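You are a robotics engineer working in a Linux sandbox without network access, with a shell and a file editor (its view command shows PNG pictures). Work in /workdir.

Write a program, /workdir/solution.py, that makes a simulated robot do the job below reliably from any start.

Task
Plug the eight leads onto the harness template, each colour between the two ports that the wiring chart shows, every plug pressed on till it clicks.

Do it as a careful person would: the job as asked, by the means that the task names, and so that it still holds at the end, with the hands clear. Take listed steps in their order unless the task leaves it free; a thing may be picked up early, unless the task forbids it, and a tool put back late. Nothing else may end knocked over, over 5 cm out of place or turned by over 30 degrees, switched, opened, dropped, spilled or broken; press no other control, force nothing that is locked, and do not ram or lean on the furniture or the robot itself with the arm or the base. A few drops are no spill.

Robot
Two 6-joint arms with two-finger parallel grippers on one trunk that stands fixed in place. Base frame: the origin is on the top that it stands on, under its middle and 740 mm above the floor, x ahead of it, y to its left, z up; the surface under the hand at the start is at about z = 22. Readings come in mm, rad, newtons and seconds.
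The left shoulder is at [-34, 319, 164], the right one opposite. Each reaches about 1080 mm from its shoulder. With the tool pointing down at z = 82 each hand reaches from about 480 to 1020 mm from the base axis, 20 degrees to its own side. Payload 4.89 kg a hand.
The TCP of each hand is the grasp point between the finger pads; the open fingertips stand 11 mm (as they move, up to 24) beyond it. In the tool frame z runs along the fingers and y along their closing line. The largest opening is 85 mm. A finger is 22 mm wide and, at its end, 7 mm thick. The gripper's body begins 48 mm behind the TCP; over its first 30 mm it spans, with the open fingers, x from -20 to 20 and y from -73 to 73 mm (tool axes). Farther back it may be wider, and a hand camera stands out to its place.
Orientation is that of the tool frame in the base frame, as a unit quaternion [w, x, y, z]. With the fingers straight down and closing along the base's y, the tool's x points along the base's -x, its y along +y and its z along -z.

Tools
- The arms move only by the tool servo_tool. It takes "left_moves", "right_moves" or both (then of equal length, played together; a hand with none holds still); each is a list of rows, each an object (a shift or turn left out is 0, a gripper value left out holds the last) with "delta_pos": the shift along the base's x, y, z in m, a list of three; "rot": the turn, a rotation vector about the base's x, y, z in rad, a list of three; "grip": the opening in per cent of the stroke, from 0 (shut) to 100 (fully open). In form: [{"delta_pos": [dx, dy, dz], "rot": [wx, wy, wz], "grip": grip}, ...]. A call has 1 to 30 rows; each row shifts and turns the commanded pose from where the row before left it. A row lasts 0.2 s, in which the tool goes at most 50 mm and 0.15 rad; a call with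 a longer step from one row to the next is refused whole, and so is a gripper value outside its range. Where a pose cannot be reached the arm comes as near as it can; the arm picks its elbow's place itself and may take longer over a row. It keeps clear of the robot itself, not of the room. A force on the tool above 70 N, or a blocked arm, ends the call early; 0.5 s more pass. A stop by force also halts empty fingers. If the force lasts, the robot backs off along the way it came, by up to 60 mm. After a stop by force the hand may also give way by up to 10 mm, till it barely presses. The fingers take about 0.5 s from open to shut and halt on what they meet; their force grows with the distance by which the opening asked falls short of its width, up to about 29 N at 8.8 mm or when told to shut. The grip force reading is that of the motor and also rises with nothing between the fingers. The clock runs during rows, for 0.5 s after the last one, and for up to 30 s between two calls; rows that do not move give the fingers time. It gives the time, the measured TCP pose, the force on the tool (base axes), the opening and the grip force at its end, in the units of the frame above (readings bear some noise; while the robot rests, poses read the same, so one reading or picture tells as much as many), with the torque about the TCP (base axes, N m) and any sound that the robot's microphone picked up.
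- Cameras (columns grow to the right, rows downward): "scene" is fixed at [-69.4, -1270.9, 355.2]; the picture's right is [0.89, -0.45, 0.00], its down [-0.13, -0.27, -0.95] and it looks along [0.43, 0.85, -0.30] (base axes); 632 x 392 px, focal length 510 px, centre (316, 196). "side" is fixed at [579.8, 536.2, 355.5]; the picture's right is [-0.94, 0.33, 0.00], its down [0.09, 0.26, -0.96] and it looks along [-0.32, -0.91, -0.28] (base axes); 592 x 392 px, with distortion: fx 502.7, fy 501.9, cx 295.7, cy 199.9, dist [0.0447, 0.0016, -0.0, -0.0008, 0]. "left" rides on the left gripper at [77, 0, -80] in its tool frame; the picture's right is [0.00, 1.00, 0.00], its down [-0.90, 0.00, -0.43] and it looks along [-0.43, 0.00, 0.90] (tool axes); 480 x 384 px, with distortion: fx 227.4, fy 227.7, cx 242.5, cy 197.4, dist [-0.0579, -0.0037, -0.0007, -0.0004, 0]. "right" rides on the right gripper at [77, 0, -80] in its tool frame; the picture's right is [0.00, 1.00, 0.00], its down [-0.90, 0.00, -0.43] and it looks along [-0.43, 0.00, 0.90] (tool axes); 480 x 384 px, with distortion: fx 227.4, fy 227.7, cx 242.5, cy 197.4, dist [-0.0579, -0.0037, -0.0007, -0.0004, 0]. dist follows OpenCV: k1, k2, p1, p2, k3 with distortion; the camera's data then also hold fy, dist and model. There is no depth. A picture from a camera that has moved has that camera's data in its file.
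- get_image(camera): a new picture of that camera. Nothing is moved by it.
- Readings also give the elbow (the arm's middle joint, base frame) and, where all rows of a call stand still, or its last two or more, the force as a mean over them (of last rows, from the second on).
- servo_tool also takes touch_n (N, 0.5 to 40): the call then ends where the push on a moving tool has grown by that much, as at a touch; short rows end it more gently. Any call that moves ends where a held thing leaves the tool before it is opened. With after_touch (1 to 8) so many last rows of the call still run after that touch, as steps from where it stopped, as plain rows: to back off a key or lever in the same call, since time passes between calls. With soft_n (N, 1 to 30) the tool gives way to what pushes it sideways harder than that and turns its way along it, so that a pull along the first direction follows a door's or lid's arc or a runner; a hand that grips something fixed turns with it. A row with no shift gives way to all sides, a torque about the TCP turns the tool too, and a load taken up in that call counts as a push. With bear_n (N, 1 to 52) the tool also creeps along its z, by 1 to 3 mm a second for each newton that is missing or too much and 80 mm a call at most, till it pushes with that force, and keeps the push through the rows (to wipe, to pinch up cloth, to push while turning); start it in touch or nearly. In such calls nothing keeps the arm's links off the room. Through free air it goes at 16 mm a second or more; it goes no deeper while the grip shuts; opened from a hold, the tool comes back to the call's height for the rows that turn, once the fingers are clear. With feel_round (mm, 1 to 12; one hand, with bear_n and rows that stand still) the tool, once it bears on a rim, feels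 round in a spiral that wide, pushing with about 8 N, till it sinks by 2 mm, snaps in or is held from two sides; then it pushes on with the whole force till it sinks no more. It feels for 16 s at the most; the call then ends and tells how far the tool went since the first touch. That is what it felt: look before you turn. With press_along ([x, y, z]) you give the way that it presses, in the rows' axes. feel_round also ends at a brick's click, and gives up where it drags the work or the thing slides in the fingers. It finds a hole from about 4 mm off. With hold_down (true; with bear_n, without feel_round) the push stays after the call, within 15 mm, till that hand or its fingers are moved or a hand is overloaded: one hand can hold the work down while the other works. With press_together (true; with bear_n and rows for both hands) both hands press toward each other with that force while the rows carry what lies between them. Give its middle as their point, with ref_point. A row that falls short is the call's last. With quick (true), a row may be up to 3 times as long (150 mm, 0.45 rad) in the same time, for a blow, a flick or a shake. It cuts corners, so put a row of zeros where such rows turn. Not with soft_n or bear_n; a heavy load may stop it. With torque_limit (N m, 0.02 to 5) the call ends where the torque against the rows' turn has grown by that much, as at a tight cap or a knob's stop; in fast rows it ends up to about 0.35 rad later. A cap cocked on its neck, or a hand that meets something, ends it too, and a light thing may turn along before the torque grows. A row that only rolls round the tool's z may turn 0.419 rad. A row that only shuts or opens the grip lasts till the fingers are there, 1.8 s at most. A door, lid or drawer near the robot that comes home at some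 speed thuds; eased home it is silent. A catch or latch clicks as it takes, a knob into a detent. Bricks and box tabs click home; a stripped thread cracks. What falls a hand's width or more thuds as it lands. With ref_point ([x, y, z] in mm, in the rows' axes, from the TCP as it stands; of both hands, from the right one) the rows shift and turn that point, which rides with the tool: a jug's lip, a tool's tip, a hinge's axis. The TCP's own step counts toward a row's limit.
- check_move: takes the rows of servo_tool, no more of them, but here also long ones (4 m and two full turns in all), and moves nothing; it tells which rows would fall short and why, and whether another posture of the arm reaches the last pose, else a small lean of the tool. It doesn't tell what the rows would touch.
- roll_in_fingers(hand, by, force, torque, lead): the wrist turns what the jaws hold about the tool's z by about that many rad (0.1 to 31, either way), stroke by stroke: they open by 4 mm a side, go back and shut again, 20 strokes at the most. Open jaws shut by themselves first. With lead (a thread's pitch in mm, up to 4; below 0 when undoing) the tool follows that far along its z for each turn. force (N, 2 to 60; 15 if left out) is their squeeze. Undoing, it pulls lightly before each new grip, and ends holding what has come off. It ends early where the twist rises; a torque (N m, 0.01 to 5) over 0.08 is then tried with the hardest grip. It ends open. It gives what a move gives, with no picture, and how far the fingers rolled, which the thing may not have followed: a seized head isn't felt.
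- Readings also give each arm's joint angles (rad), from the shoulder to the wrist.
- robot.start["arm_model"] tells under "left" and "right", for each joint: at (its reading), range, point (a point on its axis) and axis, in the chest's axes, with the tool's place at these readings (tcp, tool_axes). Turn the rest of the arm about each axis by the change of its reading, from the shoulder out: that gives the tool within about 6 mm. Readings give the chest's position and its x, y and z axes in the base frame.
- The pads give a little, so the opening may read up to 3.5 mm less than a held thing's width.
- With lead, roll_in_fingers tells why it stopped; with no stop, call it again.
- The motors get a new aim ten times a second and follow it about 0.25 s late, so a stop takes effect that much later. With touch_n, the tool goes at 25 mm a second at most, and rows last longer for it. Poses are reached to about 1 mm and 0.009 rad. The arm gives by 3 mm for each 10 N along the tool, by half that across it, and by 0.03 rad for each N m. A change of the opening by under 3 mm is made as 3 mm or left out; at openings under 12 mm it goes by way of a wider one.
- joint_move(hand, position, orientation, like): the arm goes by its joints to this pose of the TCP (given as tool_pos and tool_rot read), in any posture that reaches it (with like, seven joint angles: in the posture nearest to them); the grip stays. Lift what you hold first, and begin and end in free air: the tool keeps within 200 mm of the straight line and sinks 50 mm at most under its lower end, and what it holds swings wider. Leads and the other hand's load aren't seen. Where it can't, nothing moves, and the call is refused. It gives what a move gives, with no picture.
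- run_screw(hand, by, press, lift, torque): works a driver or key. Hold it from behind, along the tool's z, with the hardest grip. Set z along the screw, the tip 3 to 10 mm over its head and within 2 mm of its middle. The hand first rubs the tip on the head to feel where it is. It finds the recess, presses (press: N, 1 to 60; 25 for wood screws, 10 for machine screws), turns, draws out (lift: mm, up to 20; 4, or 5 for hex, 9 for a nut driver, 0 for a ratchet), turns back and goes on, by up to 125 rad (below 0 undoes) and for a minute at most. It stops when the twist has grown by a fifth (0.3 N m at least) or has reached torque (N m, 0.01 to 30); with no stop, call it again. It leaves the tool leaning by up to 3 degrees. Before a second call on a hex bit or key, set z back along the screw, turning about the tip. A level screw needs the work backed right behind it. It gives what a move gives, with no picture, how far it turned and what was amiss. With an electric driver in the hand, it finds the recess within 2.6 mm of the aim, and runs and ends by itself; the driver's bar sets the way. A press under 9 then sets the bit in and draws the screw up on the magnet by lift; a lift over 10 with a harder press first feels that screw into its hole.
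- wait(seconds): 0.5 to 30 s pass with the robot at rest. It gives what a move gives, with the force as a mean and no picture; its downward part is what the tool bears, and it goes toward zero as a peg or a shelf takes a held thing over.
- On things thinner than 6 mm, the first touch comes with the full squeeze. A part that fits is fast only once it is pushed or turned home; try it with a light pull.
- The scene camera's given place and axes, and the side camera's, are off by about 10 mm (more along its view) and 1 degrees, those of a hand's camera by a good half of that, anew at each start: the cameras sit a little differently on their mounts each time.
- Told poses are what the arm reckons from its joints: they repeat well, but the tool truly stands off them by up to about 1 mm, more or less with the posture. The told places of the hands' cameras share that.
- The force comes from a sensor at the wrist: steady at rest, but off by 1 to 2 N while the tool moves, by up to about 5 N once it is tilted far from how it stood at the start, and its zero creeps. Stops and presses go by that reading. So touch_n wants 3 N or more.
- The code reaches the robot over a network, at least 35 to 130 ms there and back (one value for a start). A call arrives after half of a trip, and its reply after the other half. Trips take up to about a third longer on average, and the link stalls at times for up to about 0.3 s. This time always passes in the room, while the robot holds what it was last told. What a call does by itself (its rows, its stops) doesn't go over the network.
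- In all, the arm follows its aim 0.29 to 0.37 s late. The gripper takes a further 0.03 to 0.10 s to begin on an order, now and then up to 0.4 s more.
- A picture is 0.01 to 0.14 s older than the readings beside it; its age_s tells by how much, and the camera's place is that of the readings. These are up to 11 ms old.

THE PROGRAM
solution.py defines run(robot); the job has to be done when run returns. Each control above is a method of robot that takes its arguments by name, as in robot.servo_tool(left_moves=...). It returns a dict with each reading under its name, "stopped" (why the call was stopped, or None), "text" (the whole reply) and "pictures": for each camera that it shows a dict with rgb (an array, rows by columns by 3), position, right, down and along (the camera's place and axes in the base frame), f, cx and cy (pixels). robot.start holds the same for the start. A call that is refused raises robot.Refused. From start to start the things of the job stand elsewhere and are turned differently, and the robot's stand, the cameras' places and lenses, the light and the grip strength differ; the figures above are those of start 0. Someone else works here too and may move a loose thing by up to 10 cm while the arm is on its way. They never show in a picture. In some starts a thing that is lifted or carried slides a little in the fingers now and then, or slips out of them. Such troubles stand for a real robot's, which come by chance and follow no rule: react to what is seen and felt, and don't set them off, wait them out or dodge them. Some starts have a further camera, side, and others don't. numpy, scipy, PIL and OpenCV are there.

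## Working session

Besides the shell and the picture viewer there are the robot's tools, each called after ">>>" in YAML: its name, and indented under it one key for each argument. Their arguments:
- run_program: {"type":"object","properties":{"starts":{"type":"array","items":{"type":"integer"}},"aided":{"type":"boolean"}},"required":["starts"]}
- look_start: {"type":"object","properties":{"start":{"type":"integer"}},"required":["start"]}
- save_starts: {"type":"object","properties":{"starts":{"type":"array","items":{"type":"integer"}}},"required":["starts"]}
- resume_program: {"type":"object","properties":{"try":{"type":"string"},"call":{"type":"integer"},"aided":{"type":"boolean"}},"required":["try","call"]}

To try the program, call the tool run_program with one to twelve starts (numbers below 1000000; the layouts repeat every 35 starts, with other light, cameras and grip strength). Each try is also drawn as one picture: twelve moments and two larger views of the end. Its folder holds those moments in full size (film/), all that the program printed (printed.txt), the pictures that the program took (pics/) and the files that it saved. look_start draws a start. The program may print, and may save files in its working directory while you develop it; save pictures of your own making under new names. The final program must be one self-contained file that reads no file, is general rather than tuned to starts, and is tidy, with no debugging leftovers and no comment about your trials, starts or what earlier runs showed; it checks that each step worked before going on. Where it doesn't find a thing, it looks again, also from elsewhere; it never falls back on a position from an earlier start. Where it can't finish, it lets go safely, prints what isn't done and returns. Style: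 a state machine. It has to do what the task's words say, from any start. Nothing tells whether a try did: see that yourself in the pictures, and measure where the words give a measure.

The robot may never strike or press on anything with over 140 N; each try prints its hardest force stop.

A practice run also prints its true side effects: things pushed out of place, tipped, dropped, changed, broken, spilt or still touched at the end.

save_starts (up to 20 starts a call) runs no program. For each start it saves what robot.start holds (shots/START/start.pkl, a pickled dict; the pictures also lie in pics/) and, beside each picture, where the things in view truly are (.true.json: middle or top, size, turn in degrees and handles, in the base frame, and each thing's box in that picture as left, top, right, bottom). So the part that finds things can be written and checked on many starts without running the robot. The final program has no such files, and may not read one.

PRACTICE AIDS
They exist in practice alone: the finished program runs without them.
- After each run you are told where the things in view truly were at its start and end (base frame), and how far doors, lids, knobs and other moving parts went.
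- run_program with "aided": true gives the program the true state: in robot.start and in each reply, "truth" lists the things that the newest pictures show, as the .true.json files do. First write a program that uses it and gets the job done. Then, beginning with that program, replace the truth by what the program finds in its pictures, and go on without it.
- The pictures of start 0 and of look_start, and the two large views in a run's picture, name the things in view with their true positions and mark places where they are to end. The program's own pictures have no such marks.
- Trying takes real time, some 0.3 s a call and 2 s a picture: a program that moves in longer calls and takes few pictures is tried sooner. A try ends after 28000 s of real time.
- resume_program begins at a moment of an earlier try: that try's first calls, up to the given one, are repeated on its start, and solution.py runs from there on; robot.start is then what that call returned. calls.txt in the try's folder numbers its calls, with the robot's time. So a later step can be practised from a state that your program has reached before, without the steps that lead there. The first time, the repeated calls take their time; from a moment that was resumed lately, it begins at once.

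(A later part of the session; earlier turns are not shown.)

```bash
cd /workdir/dev; cat parts/p5_look.py
```

```text
# ---------------------------------------------------------------- looking about

class Eyes:
    """Finds the template, the chart and the plugs, and keeps the room's maps up to date."""

    def __init__(self, hand):
        self.hand, self.room = hand, hand.room
        self.board = self.chart = self.wiring = None
        self.balance = np.ones(3, np.float32)
        shape = self.room.grid.shape[:2]
        self.bench, self.bare = np.zeros(shape, bool), np.zeros(shape, bool)
        self.cords = {colour: np.zeros(shape, bool) for colour in COLOURS}
        self.hints = {colour: np.zeros(shape, np.float32) for colour in COLOURS}
        self.loose = {colour: [] for colour in COLOURS}
        self.stations, self.references = [], []

    def look_from(self, pose, lowest=70.0):
        self.hand.travel(pose, opening=STROKE, lowest=lowest, rest=1)
        return self.hand.look()

    def vantage(self, targets, eyes, spread=25.0):
        """The pose, quickest to reach, that puts the camera at one of these places with the targets in view."""
        hand, targets, eyes = self.hand, np.atleast_2d(targets), np.atleast_2d(eyes)
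        bearing = hand.arm.bearing(targets.mean(0))
        turns = np.array(list(itertools.product(np.r_[hand.pose[3], bearing + np.arange(-150, 151, 15)],
                                                (-25, -12, 0, 6, 12, 25, 38, 50))))
        poses = np.hstack([np.repeat(eyes, len(turns), 0), np.tile(turns, (len(eyes), 1))])
        axes = tool_axes(poses)
        x, y, z = np.einsum("tni,nij->jtn", targets[:, None] - poses[:, :3], axes)
        depth, high = 0.9 * z - 0.43 * x, 0.9 * x + 0.43 * z
        poses[:, :3] -= axes @ CAMERA
        seen = (high - spread > -0.05 * depth) & (high + spread < 0.75 * depth) & (abs(y) + spread < 0.95 * depth)
        lowest = np.where(self.room.beside("board", poses) < 45, max(hand.arches - 13, 30), 30)
        poses = poses[seen.all(0) & (poses[:, 2] > lowest)]
        effort = np.linalg.norm(poses[:, :3] - hand.pose[:3], axis=1) + 5 * np.hypot(*(poses - hand.pose)[:, 3:].T)
        effort += 0.8 * abs(poses[:, 3] - bearing) + 2 * abs(poses[:, 4] - 15)
        clear = hand.margin(poses, STROKE) > 12 if len(poses) else np.zeros(0, bool)
        return poses[clear][effort[clear].argmin()] if clear.any() else None

    def find_board(self):
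        """Finds the template, and from several views of it how the camera sits on the hand."""
        hand = self.hand
        for x, y in ((380, -390), (380, -200), (380, -600), (480, -390), (330, -390)):
            first = self.look_from([x, y, 250, 0, 10], lowest=250)
            rough = spot_board(first)
            if rough is not None:
                break
        else:
            raise Stuck("the template is not in sight")
        self.room.put_board(rough)
        self.room.planes = [chart_solid(np.r_[on_board(rough, [OUTLINE[1] + 5, 0, 0])[:2], rough[3]])]
        pictures = [first.picture]
        for x, y, z, yaw, pitch in ((45, 0, 125, 0, 12), (10, -40, 85, 80, 5), (30, 0, 70, 0, 38), (10, 60, 85, -95, 5),
                                    (20, 40, 110, -150, -10)):
            pose = np.r_[on_board(rough, [x, y, z]), yaw + rough[3], pitch]
            if hand.margin(pose, STROKE)[0] > 8:
                pictures.append(self.look_from(pose).picture)
        fits = [fit_board(pictures, lambda x: (x[:4], x[4:]), np.r_[shifted(rough, first.axes @ shift), shift, 0, 0, 0],
                          lambda x: np.r_[x[4:7] / 20, (x[2] - BOARD_TOP) * 0.5], (12, 9, 7, 5, 3, 2, 1.5))
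                for shift in itertools.product((-9, 0, 9), (-9, 0, 9), (0,))]
        x, share = max(fits, key=lambda fit: fit[1])
        if share < 0.4:
            raise Stuck("the template's edges do not fit")
        self.board, hand.mount = x[:4], x[4:]
        self.room.put_board(self.board)
        around = box_grid((-200, 100, -260, 260), 4.0)
        outside = ~in_box(around, np.array(OUTLINE) * 1.15)
        around = on_board(self.board, around) * [1, 1, 0]
        views = [View(p, hand.mount) for p in pictures]
        tone = np.median(np.vstack([v.sample(around)[outside & v.shows(around)] for v in views]), 0)
        self.balance = (WOOD / tone).astype(np.float32)

    def board_views(self):
        """Views of the template's four quarters, from the same poses each time."""
        if self.stations:
            return [self.look_from(pose, lowest=110) for pose in self.stations]
        stations, views = [], []
        for x, y in ((60, -93), (-60, -93), (-60, 93), (60, 93)):
            middle = on_board(self.board, [x, y, 0])
            pose = self.vantage(middle, [middle + (dx, 0, 210) for dx in (0, -15)], spread=72)
            if pose is not None:
                stations.append(pose)
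                views.append(self.look_from(pose, lowest=110))
        self.stations = stations
        return views

    def stray(self, colour, seated):
        return find_stray(self.board_views(), self.references, self.balance, self.board, colour, seated)

    def find_wiring(self):
        near = np.r_[on_board(self.board, [OUTLINE[1] + 40, 0, 0])[:2], self.board[3]]
        views = []
        for x, y, z, yaw, pitch in ((90, 0, 250, -175, 25), (80, 60, 220, -165, 25), (80, -60, 220, -180, 25),
                                    (40, 0, 280, -175, 30)):
            pose = np.r_[on_board(self.board, [x, y, z]), yaw + self.board[3], pitch]
            if self.hand.margin(pose, STROKE)[0] > 10:
                views.append(self.look_from(pose))
                reading = read_chart(views, self.balance, near)
                if reading:
                    self.chart, self.wiring = reading
                    behind = level(self.board[3])
                    self.room.planes = [chart_solid(self.chart), [(-behind, -behind @ self.chart - CHART_DEPTH)]]
                    return
        raise Stuck("the chart cannot be read")

    def hidden(self, view, points):
        """Whether the template or the chart stands between the camera and points beside the template."""
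        rise = (view.eye - points) / (view.eye[2] - points[..., 2:])
        covered = np.zeros(points.shape[:-1], bool)
        for name in ("board", "parts"):
            top = self.room.layers[name][0]
            covered |= (self.room.beside(name, points + rise * (top - points[..., 2:])) < 1) & (points[..., 2] < top)
        return covered

    def scan(self, views):
        """Takes in from these views where the bench is bare, and where cords and loose plugs lie."""
        room, sightings = self.room, []
        nearest = np.full(self.bench.shape, np.inf)
        for view in views:
            corners = room.cells(view.eye + np.outer((-1.2, 1.2), (1, 1, 0)) * view.eye[2])
            part = tuple(slice(*ends) for ends in corners)
            flat = room.grid[part] + UP * 2
            rgb = cv2.GaussianBlur(view.rgb * self.balance, (0, 0), 0.6)
            ground = ground_of(rgb, 60 * view.focal[0] / view.eye[2])
            tint, shade = chroma(rgb), rgb[..., 0] / ground[..., 0]
            wood = (abs(tint[..., 0] + 4) < 25) & (abs(tint[..., 1]) < 11) & (shade > 0.74) & (shade < 1.3)
            wood &= rgb[..., 0] > 0.35 * np.percentile(rgb[:200, :, 0], 70)
            likes = np.dstack([likeness(rgb, ground, colour) for colour in COLOURS] + [wood]).astype(np.float32)
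            tinted = (view.sample(flat, rgb / ground) - 1) @ unit(CORD_TINTS).T
            away = np.linalg.norm((flat - view.eye)[..., :2], axis=-1) / view.eye[2]
            seen = view.shows(flat) & (away < 1.15) & ~self.hidden(view, flat)
            low, high = view.sample(flat, likes), view.sample(flat + UP * 9, likes)
            wood, best = np.zeros_like(self.bench), seen & (away < nearest[part])
            wood[part] = (low[..., -1] > 0.6) & seen
            self.bench |= wood
            nearest[part][best], self.bare[part][best] = away[best], wood[part][best]
            for k, colour in enumerate(COLOURS):
                self.cords[colour][part][best] = ((tinted.argmax(-1) == k) & (tinted[..., k] > 0.22))[best]
                self.hints[colour][part][best] = high[..., k][best]
                blobs = self.blobs(view, rgb, colour, flat[0, 0] + UP * 9, high[..., k] > 0.5, wood)
                sightings += [(doubt, colour, place) for doubt, place in blobs]
        for colour in COLOURS:
            kept = [p for p in self.loose[colour] if nearest[room.cells(p)] > 0.8]
            rivals = [p for other in HUES for p in self.loose[other] if colour not in HUES]
            for _, _, place in sorted((s for s in sightings if s[1] == colour), key=lambda s: s[0]):
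                if all(np.linalg.norm((place - p)[:2]) > gap for ps, gap in ((kept, 15), (rivals, 12)) for p in ps):
                    kept.append(place)
            self.loose[colour] = kept

    def blobs(self, view, rgb, colour, corner, mask, wood):
        """(doubt, place) of each plug-sized blob with bench around it, in a map that begins at that corner."""
        room, found = self.room, []
        count, _, stats, centres = cv2.connectedComponentsWithStats(
            cv2.morphologyEx(mask.astype(np.uint8), cv2.MORPH_OPEN, disc(3)))
        for stat, centre in zip(stats[1:], centres[1:]):
            place = corner + np.r_[centre[::-1], 0] * room.STEP
            away = np.linalg.norm((place - view.eye)[:2]) / view.eye[2]
            ring = place + level(np.arange(0, 360, 10.0)) * 22
            around = wood[room.cells(ring)].sum() / max((room.beside("board", ring) > 8).sum(), 12)
            if not (100 < stat[cv2.CC_STAT_AREA] * room.STEP ** 2 < 600 and stat[2:4].max() * room.STEP < 36
                    and away < 1.1 and around > 0.4 and view.shows(place + (ring - place) * 0.6).all()
                    and min(room.beside("board", place) - 2, room.beside("clutter", place) - 4) > 0
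                    and room.gap(place[None], skip=room.layers)[0] > 2):
                continue
            tone = np.median(view.sample((place + (ring - place) * 0.15)[None], rgb)[0], 0)
            alike = np.linalg.norm(view.sample(ring[None], rgb)[0] - tone, axis=1) < 0.2 * np.linalg.norm(tone)
            if alike.mean() < 0.2 and could_be(tone, colour):
                found.append((away + 1 - around + 2 * alike.mean(), place))
        return found

    def hunches(self, colour, centre, reach):
        """The few places within reach where the bench shows most of a colour, be it no whole plug."""
        room, places = self.room, []
        allowed = (np.linalg.norm((room.grid - centre)[..., :2], axis=-1) < reach) & (room.layers["clutter"][1] > 4)
        allowed &= (room.layers["board"][1] > 0) & ((room.layers["loose"][1] > 2) | (colour in HUES))
        density = cv2.GaussianBlur(self.hints[colour] * allowed, (0, 0), 2.8)
        while len(places) < 3 and density.max() > 0.3:
            places.append(room.grid[np.unravel_index(density.argmax(), density.shape)] + UP * 11)
            density[np.linalg.norm((room.grid - places[-1])[..., :2], axis=-1) < 25] = 0
        return places

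    def survey(self):
        """Looks over the bench all round the template."""
        views = []
        for x, y in ((195, 325), (45, 315), (-105, 315), (10, 0), (-105, -315), (45, -315), (195, -335)):
            spot = on_board(self.board, [x, y, 0]) * [1, 1, 0]
            poses = [np.r_[spot + [dx, 0, 150], 0, pitch] for dx, pitch in ((0, 15), (-20, 10), (30, 25), (60, 35))]
            views += [self.look_from(p, lowest=150) for p in [p for p in poses if self.hand.margin(p, STROKE)[0] > 10][:1]]
        room = self.room
        room.put("clutter", 50.0, np.zeros_like(self.bench))
        self.scan(views)
        top = cv2.morphologyEx(self.bench.astype(np.uint8), cv2.MORPH_OPEN, disc(16))
        past_edge = room.grid[..., 1] < np.percentile(room.grid[top > 0][:, 1], 1)
        room.put("edge", -100.0, past_edge)
        clutter = ~self.bench & ~past_edge & (room.layers["board"][1] > 30)
        clutter = cv2.morphologyEx(clutter.astype(np.uint8), cv2.MORPH_OPEN, disc(11))
        room.put("clutter", 50.0, clutter > 0)
        for places in self.loose.values():
            places[:] = [p for p in places if room.beside("clutter", p) > 6]

    def glance(self, places, spread=55.0):
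        """Looks down on these places of the bench from as near as shows them all; gives the view, or None."""
        middle = np.mean(places, 0) * [1, 1, 0]
        for height, aside in ((200, 0), (230, 0), (230, 40), (270, 40), (320, 80)):
            pose = self.vantage(places, middle + UP * height + aside * level(np.arange(0, 360, 45.0)), spread)
            if pose is not None:
                view = self.look_from(pose, lowest=100)
                self.scan([view])
                return view
        return None

    def wholeness(self, view, colour):
        """Near 1 if the cord runs unbroken from plug to plug, much less if another lies across it."""
        ends, step = np.array(self.loose[colour][:2]), 0.6
        low, high = ends.min(0) - 110, ends.max(0) + 110
        grid = box_grid((low[0], high[0], low[1], high[1]), step) + UP * 2
        rgb = cv2.GaussianBlur(view.sample(grid, view.rgb.astype(np.float32)) * self.balance, (0, 0), 0.8)
        others = [c for c in COLOURS if c != colour
                  and (c == "black" or any(in_box(p, (low[0] - 150, high[0] + 150, low[1], high[1])) for p in self.loose[c]))]
        share = cord_share(rgb / ground_of(rgb, 90) - 1, colour, others or ["white"])
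        share[~view.shows(grid)] = 0
        unseen = self.hidden(view, grid) | (self.room.beside("board", grid) < 8)
        ridge = (share > 0.35) & (share >= cv2.dilate(share, disc(1))) & ~unseen
        plugs = [np.linalg.norm(grid - view.at_height(view.project(p), 2.0), axis=-1) < 9 for p in ends]
        for floor in np.arange(1.4, 0.1, -0.05):
            _, parts = cv2.connectedComponents(((share > floor) | unseen | plugs[0] | plugs[1]).astype(np.uint8))
            if plugs[0].any() and set(parts[plugs[0]]) & set(parts[plugs[1]]):
                on_cord = ridge & np.isin(parts, parts[plugs[0]])
                return floor / np.median(share[on_cord]) if on_cord.any() else 1.0
        return 0.0

    def cord_toward(self, colour, place):
        """A point of the cord a hand's width from the plug at that place, or None."""
        _, parts = cv2.connectedComponents(cv2.dilate(self.cords[colour].astype(np.uint8), disc(2)))
        away = np.linalg.norm((self.room.grid - place)[..., :2], axis=-1)
        own = np.isin(parts, parts[self.cords[colour] & (away < 16)]) & (away > 45) & (away < 65)
        return np.median(self.room.grid[own], 0) if own.any() else None

    def hooked(self, colour):
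        """Whether a cord goes from its plug in under the template's near edge, and on behind its foot."""
        def local(points):
            return (np.reshape(points, (-1, 3)) - self.board[:3]) @ spin(self.board[3])
        near, right = OUTLINE[0], OUTLINE[2]
        plugs = local(self.loose[colour])
        cord = local(self.room.grid[self.cords[colour] | (self.hints[colour] > 0.5)])
        x, y, _ = cord[in_box(cord, (near - 42, near - 2, right - 25, right + 120))].T
        if in_box(plugs, (near - 170, near, right - 80, right + 120)).sum() != 1 or len(x) < 15 or x.max() < near - 22:
            return False
        return np.polyval(np.polyfit(x, y, int(np.ptp(x) > 22)), FOOT[0]) > FOOT[1] - 3

    def past_foot(self, place):
        return (place - on_board(self.board, FOOT)) @ level(self.board[3]) > 0

    def bare_without(self, colour):
        def around(mask, cells):
            return cv2.dilate(mask.astype(np.uint8), disc(cells)) > 0
        others = np.any([self.cords[c] for c in COLOURS if c not in (colour, "black")], 0)
        open_bench = (self.room.layers["clutter"][1] > 10) & (self.room.layers["board"][1] > 10)
        return self.bare | around(self.cords[colour], 8) & ~around(others, 1) & open_bench

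    def lifted(self, colour):
        """Takes a lead off the maps of the bench."""
        self.bare, self.loose[colour] = self.bare_without(colour), []
        self.cords[colour][:] = self.hints[colour][:] = False

    def elbow_room(self, colour):
        """For each cell, how far the bench is bare around it once that lead is gone."""
        taken = ~self.bare_without(colour)
        return self.room.distances(cv2.morphologyEx(taken.astype(np.uint8), cv2.MORPH_OPEN, disc(1)) > 0)

    def examine(self, colour, place):
        """Looks at a plug from three sides and gives how it lies, or None if there is none."""
        views, first = [], heading(self.hand.pose[:3] - place)
        for third in range(3):
            eyes = np.array([place + r * (level(first + 120.0 * third + a) * np.sin(t) + UP * np.cos(t))
                             for a in (0, -25, 25) for t in np.radians((36, 27)) for r in (150, 185)])
            ground = place * [1, 1, 0] + UP * 3
            open_view = [self.room.gap(ground + unit(e - ground) * np.arange(8, 140, 6.0)[:, None], ("loose",)).min() > 6
                         for e in eyes]
            for choice in (eyes[open_view], place + (eyes - place) * [0.25, 0.25, 1.15]):
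                pose = self.vantage(place, choice) if len(choice) else None
                if pose is not None:
                    views.append(self.look_from(pose, lowest=min(pose[2], self.hand.pose[2])))
                    break
        fits = []
        for with_metal in (False, True):
            plug = fit_plug(views, self.balance, place, colour, with_metal)
            fits += [plug] if plug and plug.match > 0.45 else []
            if fits and fits[0].match > 0.75:
                break
        return max(fits, key=lambda fit: fit.match, default=None)
```

```bash
cd /workdir/dev; sed -n 1,250p parts/p6_plan.py
```

```text
# ---------------------------------------------------------------- grasps

@dataclass
class Grasp:
    """A hold on a plug, and how the plug then sits in the hand."""
    pose: np.ndarray
    opening: float
    mouth: np.ndarray   # from the fingertips, in tool axes; of a loose hold, the point that is set on the bench
    pitch: float        # at which the held plug is upright; of a loose hold, at which it is put down
    stub: float         # the stub's heading from the yaw, at that pitch
    cost: float
    cover: float = 0.0  # the length of the body between the pads; 0 of a loose hold
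    lean: float = 0.0   # of a pinch on its end, by how much the plug still leans when it is put down

    @property
    def firm(self):
        return self.cover >= 10.5

    @property
    def tipping(self):
        """How far the hand drags a leaning plug's top, with its rim on the bench, to tip it upright."""
        lean = np.radians(self.lean)
        return (HEIGHT - 2) * np.sin(lean) + COLLAR_RADIUS * (1 - np.cos(lean)) + 2.3 * (lean > 0)

    def over(self, place, yaw):
        """The pose that holds the plug upright with its mouth at that place."""
        return np.r_[place - tool_axes([0, 0, 0, yaw, self.pitch]) @ self.mouth, yaw, self.pitch]

    def stub_at(self, poses):
        """The end of the held plug's stub, and its direction, at these poses."""
        upright, axes = tool_axes([0, 0, 0, 0, self.pitch]), tool_axes(poses)
        way = axes @ (level(self.stub) @ upright)
        return poses[..., :3] + axes @ (self.mouth + STUB_HEIGHT * upright[2]) + STUB_REACH * way, way


def hold_across(plug, yaw, pitch):
    """The grasp at that yaw and pitch whose pads cover most of the body, or None."""
    axes = tool_axes([0, 0, 0, yaw, pitch])
    axis, stub = plug.axis @ axes, plug.stub @ axes
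    axis = unit(axis * [1, 0, 1])
    middles = np.stack(np.meshgrid(np.arange(-12, 12.1, 0.5), 0, np.arange(-12, 8.1, 0.5)), -1).reshape(-1, 3)
    corners = np.array([[-FINGER_HALF_WIDTH, 0, 0], [FINGER_HALF_WIDTH, 0, 0]]) - middles[:, None]
    lying, in_the_way = plug.tilt > 60, abs(stub[1]) > 0.7
    if lying and abs(stub[1]) > 0.45:
        return None
    fits = plug.middle[2] + (corners @ axes[2]).min(1) >= (1.5 if lying else 4.5)
    fits &= BODY_MIDDLE + (corners @ axis).min(1) >= (1.0 if lying else 4.0)
    if in_the_way:
        fits &= middles[:, 2] + axis[2] * (STUB_HEIGHT - BODY_MIDDLE) >= STUB_RADIUS + 0.2
    line = middles[:, None] + axis * (np.arange(COLLAR_HEIGHT + 0.5, HEIGHT) - BODY_MIDDLE)[:, None]
    covered = ramp(np.minimum(-line[..., 2], FINGER_HALF_WIDTH - abs(line[..., 0])), 0, 3).sum(1)
    covered = np.where(fits, covered - 0.01 * abs(middles[:, 0]), 0)
    if covered.max() < 2.5:
        return None
    middle = middles[covered.argmax()]
    upright = np.degrees(np.arctan2(axis[0], -axis[2]))
    stub = tool_axes([0, 0, 0, 0, upright]) @ stub
    askew = np.degrees(np.arcsin(min(abs(stub[1]), 1)))
    if not in_the_way:
        stub[1] = np.clip(stub[1], -0.45 * abs(stub[0]), 0.45 * abs(stub[0]))
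    cost = (14 - covered.max()) / 5 + (upright / 30) ** 2 + (min(askew, 45) / 25) ** 2
    return Grasp(np.r_[plug.middle - axes @ middle, yaw, pitch], 30.0 + 6 * (askew > 30), middle - axis * BODY_MIDDLE,
                 upright, heading(stub), cost, covered.max())


def across_grasps(hand, plug):
    """The grasps across a plug's body that the arm and the room allow, and from which it can be turned upright."""
    if plug.tilt < 25:
        yaws = heading(plug.stub) + np.array([0, -20, 20, -40, 40, -65, 65, 90])
        leans = (0, -15, 15, -30, 25, 35, 45)
    else:
        yaws, leans = heading(plug.axis) + np.array([0, -10, 10]), (-35, -30, -25, -15, 0, 15, 30, 45, 50, 55, 60)
    grasps = []
    for yaw, lean in itertools.product(hand.nearest_turn(plug.middle, np.r_[yaws, yaws + 180]), leans):
        pitch = lean + np.degrees(np.arctan2(plug.axis @ level(yaw), plug.axis[2]))
        grasp = hold_across(plug, yaw, pitch) if -41 < pitch < 66 else None
        if grasp:
            grasp.cost += (plug.axis @ level(yaw + 90) / 0.15) ** 2 * (plug.tilt >= 25)
            grasp.cost += 4 * ramp(pitch, 35, 50) * (not grasp.firm)
            grasps.append(grasp)
    return with_room(hand, grasps)


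def end_pinches(hand, plug):
    """Holds on the top end of a lying plug, clear of its stub, in which it can be tipped upright on the bench."""
    yaw, pitch = hand.nearest_turn(plug.middle, heading(plug.axis) + 180), max(90 - plug.tilt, 0) / 2 - 6
    axes, grasps = tool_axes([0, 0, 0, yaw, pitch]), []
    edge = plug.at(STUB_HEIGHT + (STUB_RADIUS + 0.5) / np.sin(np.radians(pitch + plug.tilt)))
    tip = np.r_[edge[:2], max(edge[2] - 1, RADIUS)] + FINGER_HALF_WIDTH * axes[:, 0] + 3.7 * axes[:, 2]
    for lean in (18, 26, 34):
        final = pitch + plug.tilt - lean
        final_axes = tool_axes([0, 0, 0, yaw, final])
        turned = final_axes @ axes.T @ plug.axes
        foot = (plug.middle - tip) @ axes + lowest_point(np.zeros(3), turned) * final_axes[2]
        grasps.append(Grasp(np.r_[tip, yaw, pitch], 30.0, foot, final, heading(turned[:, 0]) - yaw, (lean / 22) ** 2, 4.0, lean))
    return with_room(hand, grasps, narrowings=(0, 6, 9))


def toppling_grasps(hand, plug):
    """Holds on the top of a standing plug, in which it is turned about its stub and put down on its side."""
    grasps = []
    for turn, (pitch, final) in itertools.product((90, -90, 65, -65, 115, -115), ((45, -35), (-30, 50), (30, -40), (-15, 60))):
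        yaw = hand.nearest_turn(plug.middle, heading(plug.stub) + turn)
        hold = hold_across(plug, yaw, pitch)
        if hold:
            grasps.append(turning_grasp(plug, hold.pose, final, 30.0, abs(abs(turn) - 90) / 12 + (80 - abs(final - pitch)) / 10))
            grasps[-1].cover = 4.0
    return with_room(hand, grasps)


def turning_grasp(plug, pose, final, opening, cost):
    """The grasp at that pose, from which the plug is put down at the final pitch."""
    axes, final_axes = tool_axes(pose), tool_axes(np.r_[pose[:4], final])
    turned, middle = final_axes @ axes.T @ plug.axes, (plug.middle - pose[:3]) @ axes
    corner = FINGER_HALF_WIDTH * abs(np.sin(np.radians(final)))
    height = max(-lowest_point(np.zeros(3), turned), middle @ final_axes[2] + corner + 2)
    stub = -turned[:, 2] if plug.tilt > 120 else turned[:, 0]
    return Grasp(pose, opening, middle - height * final_axes[2], final, heading(stub) - pose[3], cost)


def with_room(hand, grasps, narrowings=(0, 6)):
    """Those grasps that the hand can come down to and shut in, dearer where it is tight."""
    kept = []
    shut = hand.margin([grasp.pose for grasp in grasps], 2 * RADIUS, skip=("pins",)) if grasps else []
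    for grasp in itertools.compress(grasps, np.greater_equal(shut, 0)):
        for narrower in narrowings:
            room = hand.margin([grasp.pose, shifted(grasp.pose, 40 * UP)], grasp.opening - narrower).min()
            if room > 0.5:
                grasp.opening -= narrower
                grasp.cost += narrower / 6 + 2 * ramp(room, 5, 0)
                kept.append(grasp)
                break
    return sorted(kept, key=lambda g: g.cost)


def loose_grasps(hand, plug, floor=0.0):
    """Grasps that will lift a plug though not turn it upright. One on its head is put down with its stub up."""
    grasps, on_head, lying = [], plug.tilt > 120, 60 < plug.tilt < 120
    for turn, pitch in itertools.product(range(0, 360, 30 if lying else 20), (0, -20, 20, -35, 35)):
        yaw = hand.nearest_turn(plug.middle, heading(plug.axis) + turn)
        final = np.clip(pitch - 90 * on_head * np.sign(plug.stub @ level(yaw)), -40, 60)
        corner = FINGER_HALF_WIDTH * abs(np.sin(np.radians(pitch)))
        cost = 4 * (plug.stub @ level(yaw + 90)) ** 2 + (9 - abs(final - pitch) / 10 if on_head else (pitch / 20) ** 2)
        cost += 3 * (lying and turn % 90 > 0)
        for aside in (0, -6, 6, -9, 9):
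            tip = np.r_[plug.middle[:2], floor + max(3.2 + 0.8 * corner, 2 + corner)] + aside * level(yaw)
            grasps.append(turning_grasp(plug, np.r_[tip, yaw, pitch], final, 36.0, cost + (aside / 5) ** 2))
    return with_room(hand, grasps)


# ---------------------------------------------------------------- leads

def arc_headings(chord, length, side):
    """A cord's heading all along it, if it bows in an arc to the left (1) or the right (-1) of its chord."""
    half = brentq(lambda a: np.sin(a) / a - min(np.linalg.norm(chord) / length, 0.99), 0.01, np.pi)
    return heading(chord) + side * np.degrees(half) * np.linspace(1, -1, 40)


def arc(start, end, length, side):
    return start + np.cumsum(level(arc_headings(end - start, length, side)), 0) * length / 40


def lost_in_bend(angle):
    """By how much a cord reaches less far if it has to bend by that much where it leaves its plug."""
    bend = np.radians(abs(wrap(angle)))
    return STUB_REACH * (1 - np.cos(bend)) + 9 * (bend - np.sin(bend))


@dataclass
class Lead:
    colour: str
    ports: dict                                  # name -> place of the pin's foot
    seated: dict = field(default_factory=dict)   # name -> heading of the plug's stub
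    side: int = 1                                # the cord is to bow left (1) or right of the way between the ports
    buried: float = 0.0                          # above 0 once another cord was seen to lie across it
    kinked: float = 0.0                          # the length that kinks take from it, raised when it gets taut
    hooked: bool = False                         # whether the cord runs behind a foot of the template
    toppled: bool = False                        # whether the plug that is to be drawn round that foot lies on its side
    moves: int = 0                               # how often its next plug was set aside
    setbacks: int = 0
    lost: int = 0                                # how often in a row none of its plugs was found
    failures: list = field(default_factory=list)  # the poses of grasps that came to nothing
    shunned: np.ndarray = None                   # the place of a plug by which the lead would not come free

    @property
    def span(self):
        first, second = self.ports.values()
        return second - first

    @property
    def length(self):
        return np.linalg.norm(self.span) + SLACK - self.kinked

    @property
    def free_ports(self):
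        return [name for name in self.ports if name not in self.seated]

    @property
    def anchor(self):
        return self.ports[next(iter(self.seated))] + UP * STUB_HEIGHT

    @property
    def anchor_stub(self):
        return next(iter(self.seated.values()))

    def reach(self, toward):
        """How far from the seated plug the other one gets in that heading, if its own stub points back."""
        return self.length - lost_in_bend(toward - self.anchor_stub)

    def reaches(self, place):
        return not self.seated or np.linalg.norm(place - self.anchor) < self.length + self.kinked + 25

    def shuns(self, place):
        return self.shunned is not None and np.linalg.norm((place - self.shunned)[:2]) < 25

    def warily(self, grasps):
        """The grasps, best first, made dearer where they are like one that failed."""
        for grasp in grasps:
            grasp.cost += 6 * sum((abs(grasp.pose - pose) < (15, 15, 15, 25, 18)).all() for pose in self.failures)
        return sorted(grasps, key=lambda grasp: grasp.cost)

    def bow(self, side):
        return arc(*self.ports.values(), self.length, side)

    def stub_wish(self, port):
        """The heading that the stub at that port should have for the cord to bow as planned."""
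        first, *_, last = arc_headings(self.span, self.length, 0.85 * self.side)
        return first if port == next(iter(self.ports)) else last + 180

    def turn_wish(self, plug, place, stub):
        """How far to turn the second plug on its way to that place and stub heading so that the cord gets no twist."""
        def bend(place, stub):
            chord = heading(place - self.anchor)
            return wrap(chord - self.anchor_stub) + wrap(stub + 180 - chord)
        return bend(place, stub) - bend(plug.middle, heading(plug.stub))

    def slack(self, grasp, poses):
        """The length of cord to spare between the seated plug and the held one."""
        fixed = level(self.anchor_stub)
        end, held = grasp.stub_at(poses)
        chord = end - self.anchor - STUB_REACH * fixed
        bends = np.arccos(np.clip([unit(chord) @ fixed, -(unit(chord) * held).sum(-1)], -1, 1))
        return self.length - 2 * STUB_REACH - np.linalg.norm(chord, axis=-1) - 9 * (bends - np.sin(bends)).sum(0)


@dataclass
class Plan:
    """What to do with a plug: seat it at a port with that yaw or, without a port, put it down at that pose."""
```

```bash
cd /workdir/dev; sed -n 251,480p parts/p6_plan.py
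```

```text
    plug: Plug
    grasp: Grasp
    cost: float
    port: str = None
    yaw: float = None
    pose: np.ndarray = None
    stretch: bool = False     # whether the cord is pulled straight first
    spot: np.ndarray = None   # where the lead's other plug is to rest till its turn
    way: list = None          # the way on which it is set there


def plan_seating(hand, lead, plug, grasps, port):
    """The best of these grasps for seating a plug at a port, with the yaw there, or None."""
    place, wish, best = lead.ports[port], lead.stub_wish(port), None
    astray = np.array([0, -12, 12, -25, 25, -40, 40, -55, 55, -75, 75, -100, 100, -130, 130, 180])
    for grasp in grasps:
        if best and grasp.cost > best.cost:
            break
        yaws = hand.nearest_turn(place, wish + astray - grasp.stub)
        poses = [grasp.over(place + UP * height, yaw) for height in (2, HOVER, 110) for yaw in yaws]
        room = hand.margin(poses, RELEASE, skip=("pins",)).reshape(3, -1).min(0)
        costs = grasp.cost + np.minimum((astray / 35) ** 2, abs(astray) / 20) + 2 * ramp(room, 8, 0)
        costs += 2 * ramp(hand.leeway(poses[:len(yaws)], PUSH), 3, -3)
        if lead.seated:
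            twist = abs(yaws - astray - grasp.pose[3] - lead.turn_wish(plug, place, wish))
            costs += 4 * ramp(twist, 150, 300)
        costs[room < 1.5] = np.inf
        if costs.min() < (best.cost if best else np.inf):
            best = Plan(plug, grasp, costs.min(), port, yaws[costs.argmin()])
    return best


def spot_costs(hand, elbow_room, spots):
    """How ill suited these places on the bench are for putting a plug down and taking it up again."""
    room = hand.room
    from_base = np.linalg.norm((spots - hand.arm.shoulder)[..., :2], axis=-1)
    solid = room.gap(spots + UP * 20, skip=set(room.layers) - {"clutter"})
    return (5 * ramp(elbow_room[room.cells(spots)], 36, 0) ** 2 + 14 * ramp(room.beside("board", spots), 70, 0) ** 2
            + 14 * ramp(solid, 110, 0) ** 2 + 14 * ramp(room.beside("edge", spots), 70, 0) ** 2
            + 8 * ramp(from_base, 340, 200) ** 2)


def best_apart(spots, costs, count, gap):
    """(cost, spot) of the cheapest spots that lie that far apart."""
    spots, costs, best = spots.reshape(-1, 3), costs.flatten(), []
    for _ in range(count):
        best.append((costs.min(), spots[costs.argmin()]))
        costs[np.linalg.norm(spots - best[-1][1], axis=1) < gap] += 1000
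    return best


def resting_spots(hand, elbow_room, lead, port, wish):
    """(cost, spot) of places where the second plug may rest, best in the wished heading from the first one's port."""
    turns, shares = np.meshgrid(np.arange(-180, 180, 4.0), np.arange(0.55, 0.88, 0.04))
    ways = level(wish + turns)
    spots = lead.ports[port] * [1, 1, 0] + ways * (shares * (lead.length - lost_in_bend(turns)))[..., None]
    costs = sum(spot_costs(hand, elbow_room, spots + ways * by) for by in (0, DRAG)) * 0.6
    return best_apart(spots, costs + (turns / 70) ** 2 + 5 * (0.87 - shares), 8, 28)


def plan_lay_out(hand, elbow_room, lead, plan):
    """Adds to a first plug's plan how the hanging one is set down and dragged upright; tells whether it can be."""
    grasp, port, length = plan.grasp, lead.ports[plan.port], lead.length
    hover = grasp.over(port + UP * HOVER, plan.yaw)
    stations = [(OVERHANG - DRAG, length + 60), (OVERHANG - DRAG, length - 18), (0.36 * length - DRAG, 0.93 * length - 12),
                (0.57 * length - 0.7 * DRAG, 0.82 * length - 9), (0.75 * length - 0.3 * DRAG, 0.66 * length - 6),
                (0.87 * length, 0.5 * length - 3)]
    options = itertools.product(resting_spots(hand, elbow_room, lead, plan.port, plan.yaw + grasp.stub),
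                                ((1, 0), (0.8, 0.5), (0.5, 2), (0, 4)), ((6, 0), (5, 0.3), (3, 1.5)))
    for cost, spot, share, last in sorted(((a + b + c, spot, share, last) for (a, spot), (share, b), (last, c) in options),
                                          key=lambda option: option[0]):
        yaw = plan.yaw + share * wrap(heading(spot - port) - plan.yaw - grasp.stub)
        way = [grasp.over(spot - level(yaw + grasp.stub) * back + UP * height, yaw) for back, height in stations[:last]]
        way += [np.r_[hover[:2], max(0.4 * length, hover[2]), hover[3:]], hover]
        if hand.margin(way, RELEASE).min() > 1 and hand.margin(hand.steps(way, 100), RELEASE).min() > 1:
            plan.cost, plan.spot, plan.way = plan.cost + cost, spot, way
            return True
    return False


def plan_drawing(hand, lead, plug, other):
    """The way on which the held plug draws its cord out from under the template; empty if it lies clear of it."""
    room, chord = hand.room, (plug.middle - other) * [1, 1, 0]
    side = np.sign(wrap(heading(plug.stub) - heading(-chord)))
    lies = np.vstack([arc(plug.middle, other, lead.length, side), np.linspace(plug.middle, other)])
    if room.beside("board", lies).min() > 6:
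        return []
    along = np.arange(15, lead.length, 5.0)
    for turn in sorted(np.arange(-120, 121, 6.0), key=abs):
        if (room.beside("board", other + along[:, None] * level(heading(chord) + turn)) < np.minimum(0.3 * along, 30)).any():
            continue
        share = np.linspace(0, 1, 7)[1:]
        radii = np.linalg.norm(chord) + share ** 3 * (lead.length - 8 - np.linalg.norm(chord))
        shifts = radii[:, None] * level(heading(chord) + share * turn) - chord
        way = [shifted(hand.pose, shift) for shift in shifts]
        if hand.margin(hand.steps([hand.pose] + way, 100), RELEASE, skip=("loose",)).min() > 1:
            return way
    return []


def plan_tug(hand, lead):
    """The way on which the held plug pulls its cord away from the template, low over the bench."""
    ways = level(np.arange(0, 360, 10.0))
    out = ways[hand.room.beside("board", hand.pose[:3] + 100 * ways).argmax()]
    low = np.r_[hand.pose[:2], 55, hand.pose[3:]]
    way = np.array([shifted(low, by * out) for by in np.arange(0, lead.length + 30 - hand.room.beside("board", low), 10)])
    return way[:np.argmax(np.r_[hand.margin(way, RELEASE) < 2, True])]


def plan_peeling(hand, grasp, other, high):
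    """The way on which the held plug rises over the other one, till the lead hangs free."""
    peeled = np.r_[other[:2] + OVERHANG * unit((hand.pose[:3] - other)[:2]), high[2], hand.pose[3], grasp.pitch]
    midway = (hand.pose + peeled) / 2 + 0.3 * (peeled - hand.pose) * [-0.6, -0.6, 0, 0, 0]
    if hand.margin(hand.steps([hand.pose, midway, peeled], 100)[2:], RELEASE).min() > 2:
        return [midway, peeled]
    return hand.route(high, RELEASE, high[2], over_board=high[2] - 40)[:1]


def plan_threading(hand, grasp, board, points):
    """A way by these points of the template's frame, with the held plug's stub toward the template's foot."""
    options = np.array(list(itertools.product((0, 20, 40, 60), [0], [0], range(-90, 91, 15), (5, 20, 35, 45))), float)
    way = [hand.pose]
    for point in on_board(board, points):
        poses = options + np.r_[point, 0, 0]
        costs = abs(wrap(poses[:, 3] + grasp.stub - heading(on_board(board, FOOT) - point))) + 4 * options[:, 0]
        costs += 1.5 * abs(poses[:, 4] - 30) + (poses[:, 3] - way[-1][3]) ** 2 / 80 + (poses[:, 3] / 10) ** 2
        clear = hand.margin(poses, RELEASE) > 14
        way.append(next((pose for pose in poses[clear][costs[clear].argsort()]
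                         if hand.margin(hand.steps([way[-1], pose], 100)[1:], RELEASE).min() > 1), None))
        if way[-1] is None:
            raise Stuck("no clear way")
    return way[1:]


def best_setting(hand, elbow_room, lead, plug, grasp, spots, costs, cord):
    """The best plan to put a plug down on one of these spots, with its stub toward a point of its cord, or None."""
    costs = costs + spot_costs(hand, elbow_room, spots) + 6 * ramp(hand.room.beside("loose", spots), 35, 5)
    best, turns = None, np.arange(-135, 136, 15.0)
    for cost, spot in best_apart(spots, costs + 1000 * (hand.room.beside("board", spots) < 15), 14, 17):
        if best and grasp.cost + cost > best.cost:
            break
        stub = heading(cord - spot)
        yaws = hand.nearest_turn(spot, stub + turns - grasp.stub)
        poses = np.array([grasp.over(spot, yaw) for yaw in yaws])
        room = np.min([hand.margin(poses + np.pad(by * level(yaws) + UP * height, ((0, 0), (0, 2))), RELEASE)
                       for by, height in ((0, 1), (grasp.tipping, 1), (0, STRETCH_HEIGHT))], 0)
        costs = grasp.cost + cost + (turns / 35) ** 2 + 2 * ramp(room, 10, 3) + 1000 * (room < 3)
        if lead.seated:
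            costs += 6 * ramp(abs(yaws - turns - grasp.pose[3] - lead.turn_wish(plug, spot, stub)), 150, 300)
            costs += 1000 * (lead.slack(grasp, poses) < -5)
        else:
            costs += ((yaws - grasp.pose[3]) / 120) ** 2
        if costs.min() < (best.cost if best else 1000):
            best = Plan(plug, grasp, costs.min(), pose=poses[costs.argmin()])
    return best


def plan_setting(hand, elbow_room, lead, plug, grasp, near, cord):
    """The plan to put a plug down near a place, or None."""
    spots = (near * [1, 1, 0] + box_grid((-180, 181, -180, 181), 9.0)).reshape(-1, 3)
    costs = np.linalg.norm((spots - near)[:, :2], axis=1) / 30
    costs += 10 * ramp(np.linalg.norm((spots - plug.middle)[:, :2], axis=1), 60, 25) * (not grasp.cover or plug.tilt < 25)
    if lead.seated:
        spare = lead.reach(heading(spots - lead.anchor)) - np.linalg.norm(spots - lead.anchor, axis=1)
        costs += 8 * ramp(spare, 40, 5) + 1000 * (spare < 5)
    return best_setting(hand, elbow_room, lead, plug, grasp, spots, costs, lead.anchor if lead.seated else cord)


def plan_toppling(hand, elbow_room, lead, plug, board, other):
    """The plan to lay a plug on its side where its cord can draw it past the template's foot, or to move it there."""
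    foot = on_board(board, FOOT) * [1, 1, 0]
    shares, turns = np.meshgrid(np.arange(0.72, 1.01, 0.04), np.arange(-48, -11, 3.0))
    reach = np.clip(lead.length - 25 - np.linalg.norm(other - foot), 150, 200)
    spots, costs = foot + reach * shares[..., None] * level(board[3] + turns), 10 * (1 - shares) + abs(turns + 28) / 10
    for grasps in (toppling_grasps(hand, plug) if plug.tilt < 25 else [], across_grasps(hand, plug), loose_grasps(hand, plug)):
        plans = [best_setting(hand, elbow_room, lead, plug, grasp, spots, costs, foot + 100 * level(board[3] + 90))
                 for grasp in lead.warily(grasps)[:4]]
        if any(plans):
            return min(filter(None, plans), key=lambda plan: plan.cost)
    return None


def plan_stretching(hand, elbow_room, lead, plug, grasp):
    """The plan to pull a second plug's cord straight and put the plug down at the end of it, or None."""
    headings, plans = heading(plug.middle - lead.anchor) + np.arange(-180, 180, 4.0), []
    for aside in (0, 45, 75):
        reach = lead.reach(headings) - lost_in_bend(aside)
        spots = lead.anchor * [1, 1, 0] + level(headings) * (reach - EASE)[:, None]
        lines = np.linspace(lead.anchor, spots + UP * (STRETCH_HEIGHT + STUB_HEIGHT), 50)[6:]
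        clear = hand.room.gap(lines, skip=("board", "loose", "edge")).min(0)
        costs = 3 * ramp(clear, 4, -3) + (wrap(headings - headings[45]) / 60) ** 2 + (aside / 60) ** 2
        plans.append(best_setting(hand, elbow_room, lead, plug, grasp, spots, costs, lead.anchor))
    plan = min(filter(None, plans), key=lambda plan: plan.cost, default=None)
    if plan:
        plan.stretch = True
    return plan


def plan_swing(hand, lead, grasp, goal):
    """A way for the second plug to a pose, on which the cord is neither taut nor trailing."""
    share, ways = np.linspace(0, 1, 15)[:, None], []
    hump = np.minimum(1, 4 * np.minimum(share, 1 - share))
    outward = unit(((hand.pose + goal)[:3] / 2 - hand.arm.shoulder) * [1, 1, 0])
    heights = np.arange(max(goal[2], 65), 340, 4.0)
    for lean, out, late in itertools.product((None, 0, 20), (0, 35, -35, 70), (1, 2, 0.5)):
        way = hand.pose + (goal - hand.pose) * share
        way[:, :3] += hump * out * outward
        way[:, 3:4] = hand.pose[3] + (goal[3] - hand.pose[3]) * share ** late
        if lean is not None:
            way[:, 4:] += hump * (lean - way[:, 4:])
        slack = lead.slack(grasp, (way * [1, 1, 0, 1, 1])[:, None] + heights[:, None] * [0, 0, 1, 0, 0])
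        way[:, 2] = heights[np.maximum((slack > 42).sum(1) - 1, 0)]
        way = list(way[1:]) + [goal]
        poses = hand.steps([hand.pose] + way, 60, 25)[1:]
        if hand.margin(poses, RELEASE).min() > 1.5:
            ways.append((lead.slack(grasp, poses[4:]).min(), way))
            if ways[-1][0] > 0:
                break
    if not ways:
        return hand.route(goal, RELEASE, 85, over_board=65)
    return max(ways, key=lambda option: option[0])[1]
```

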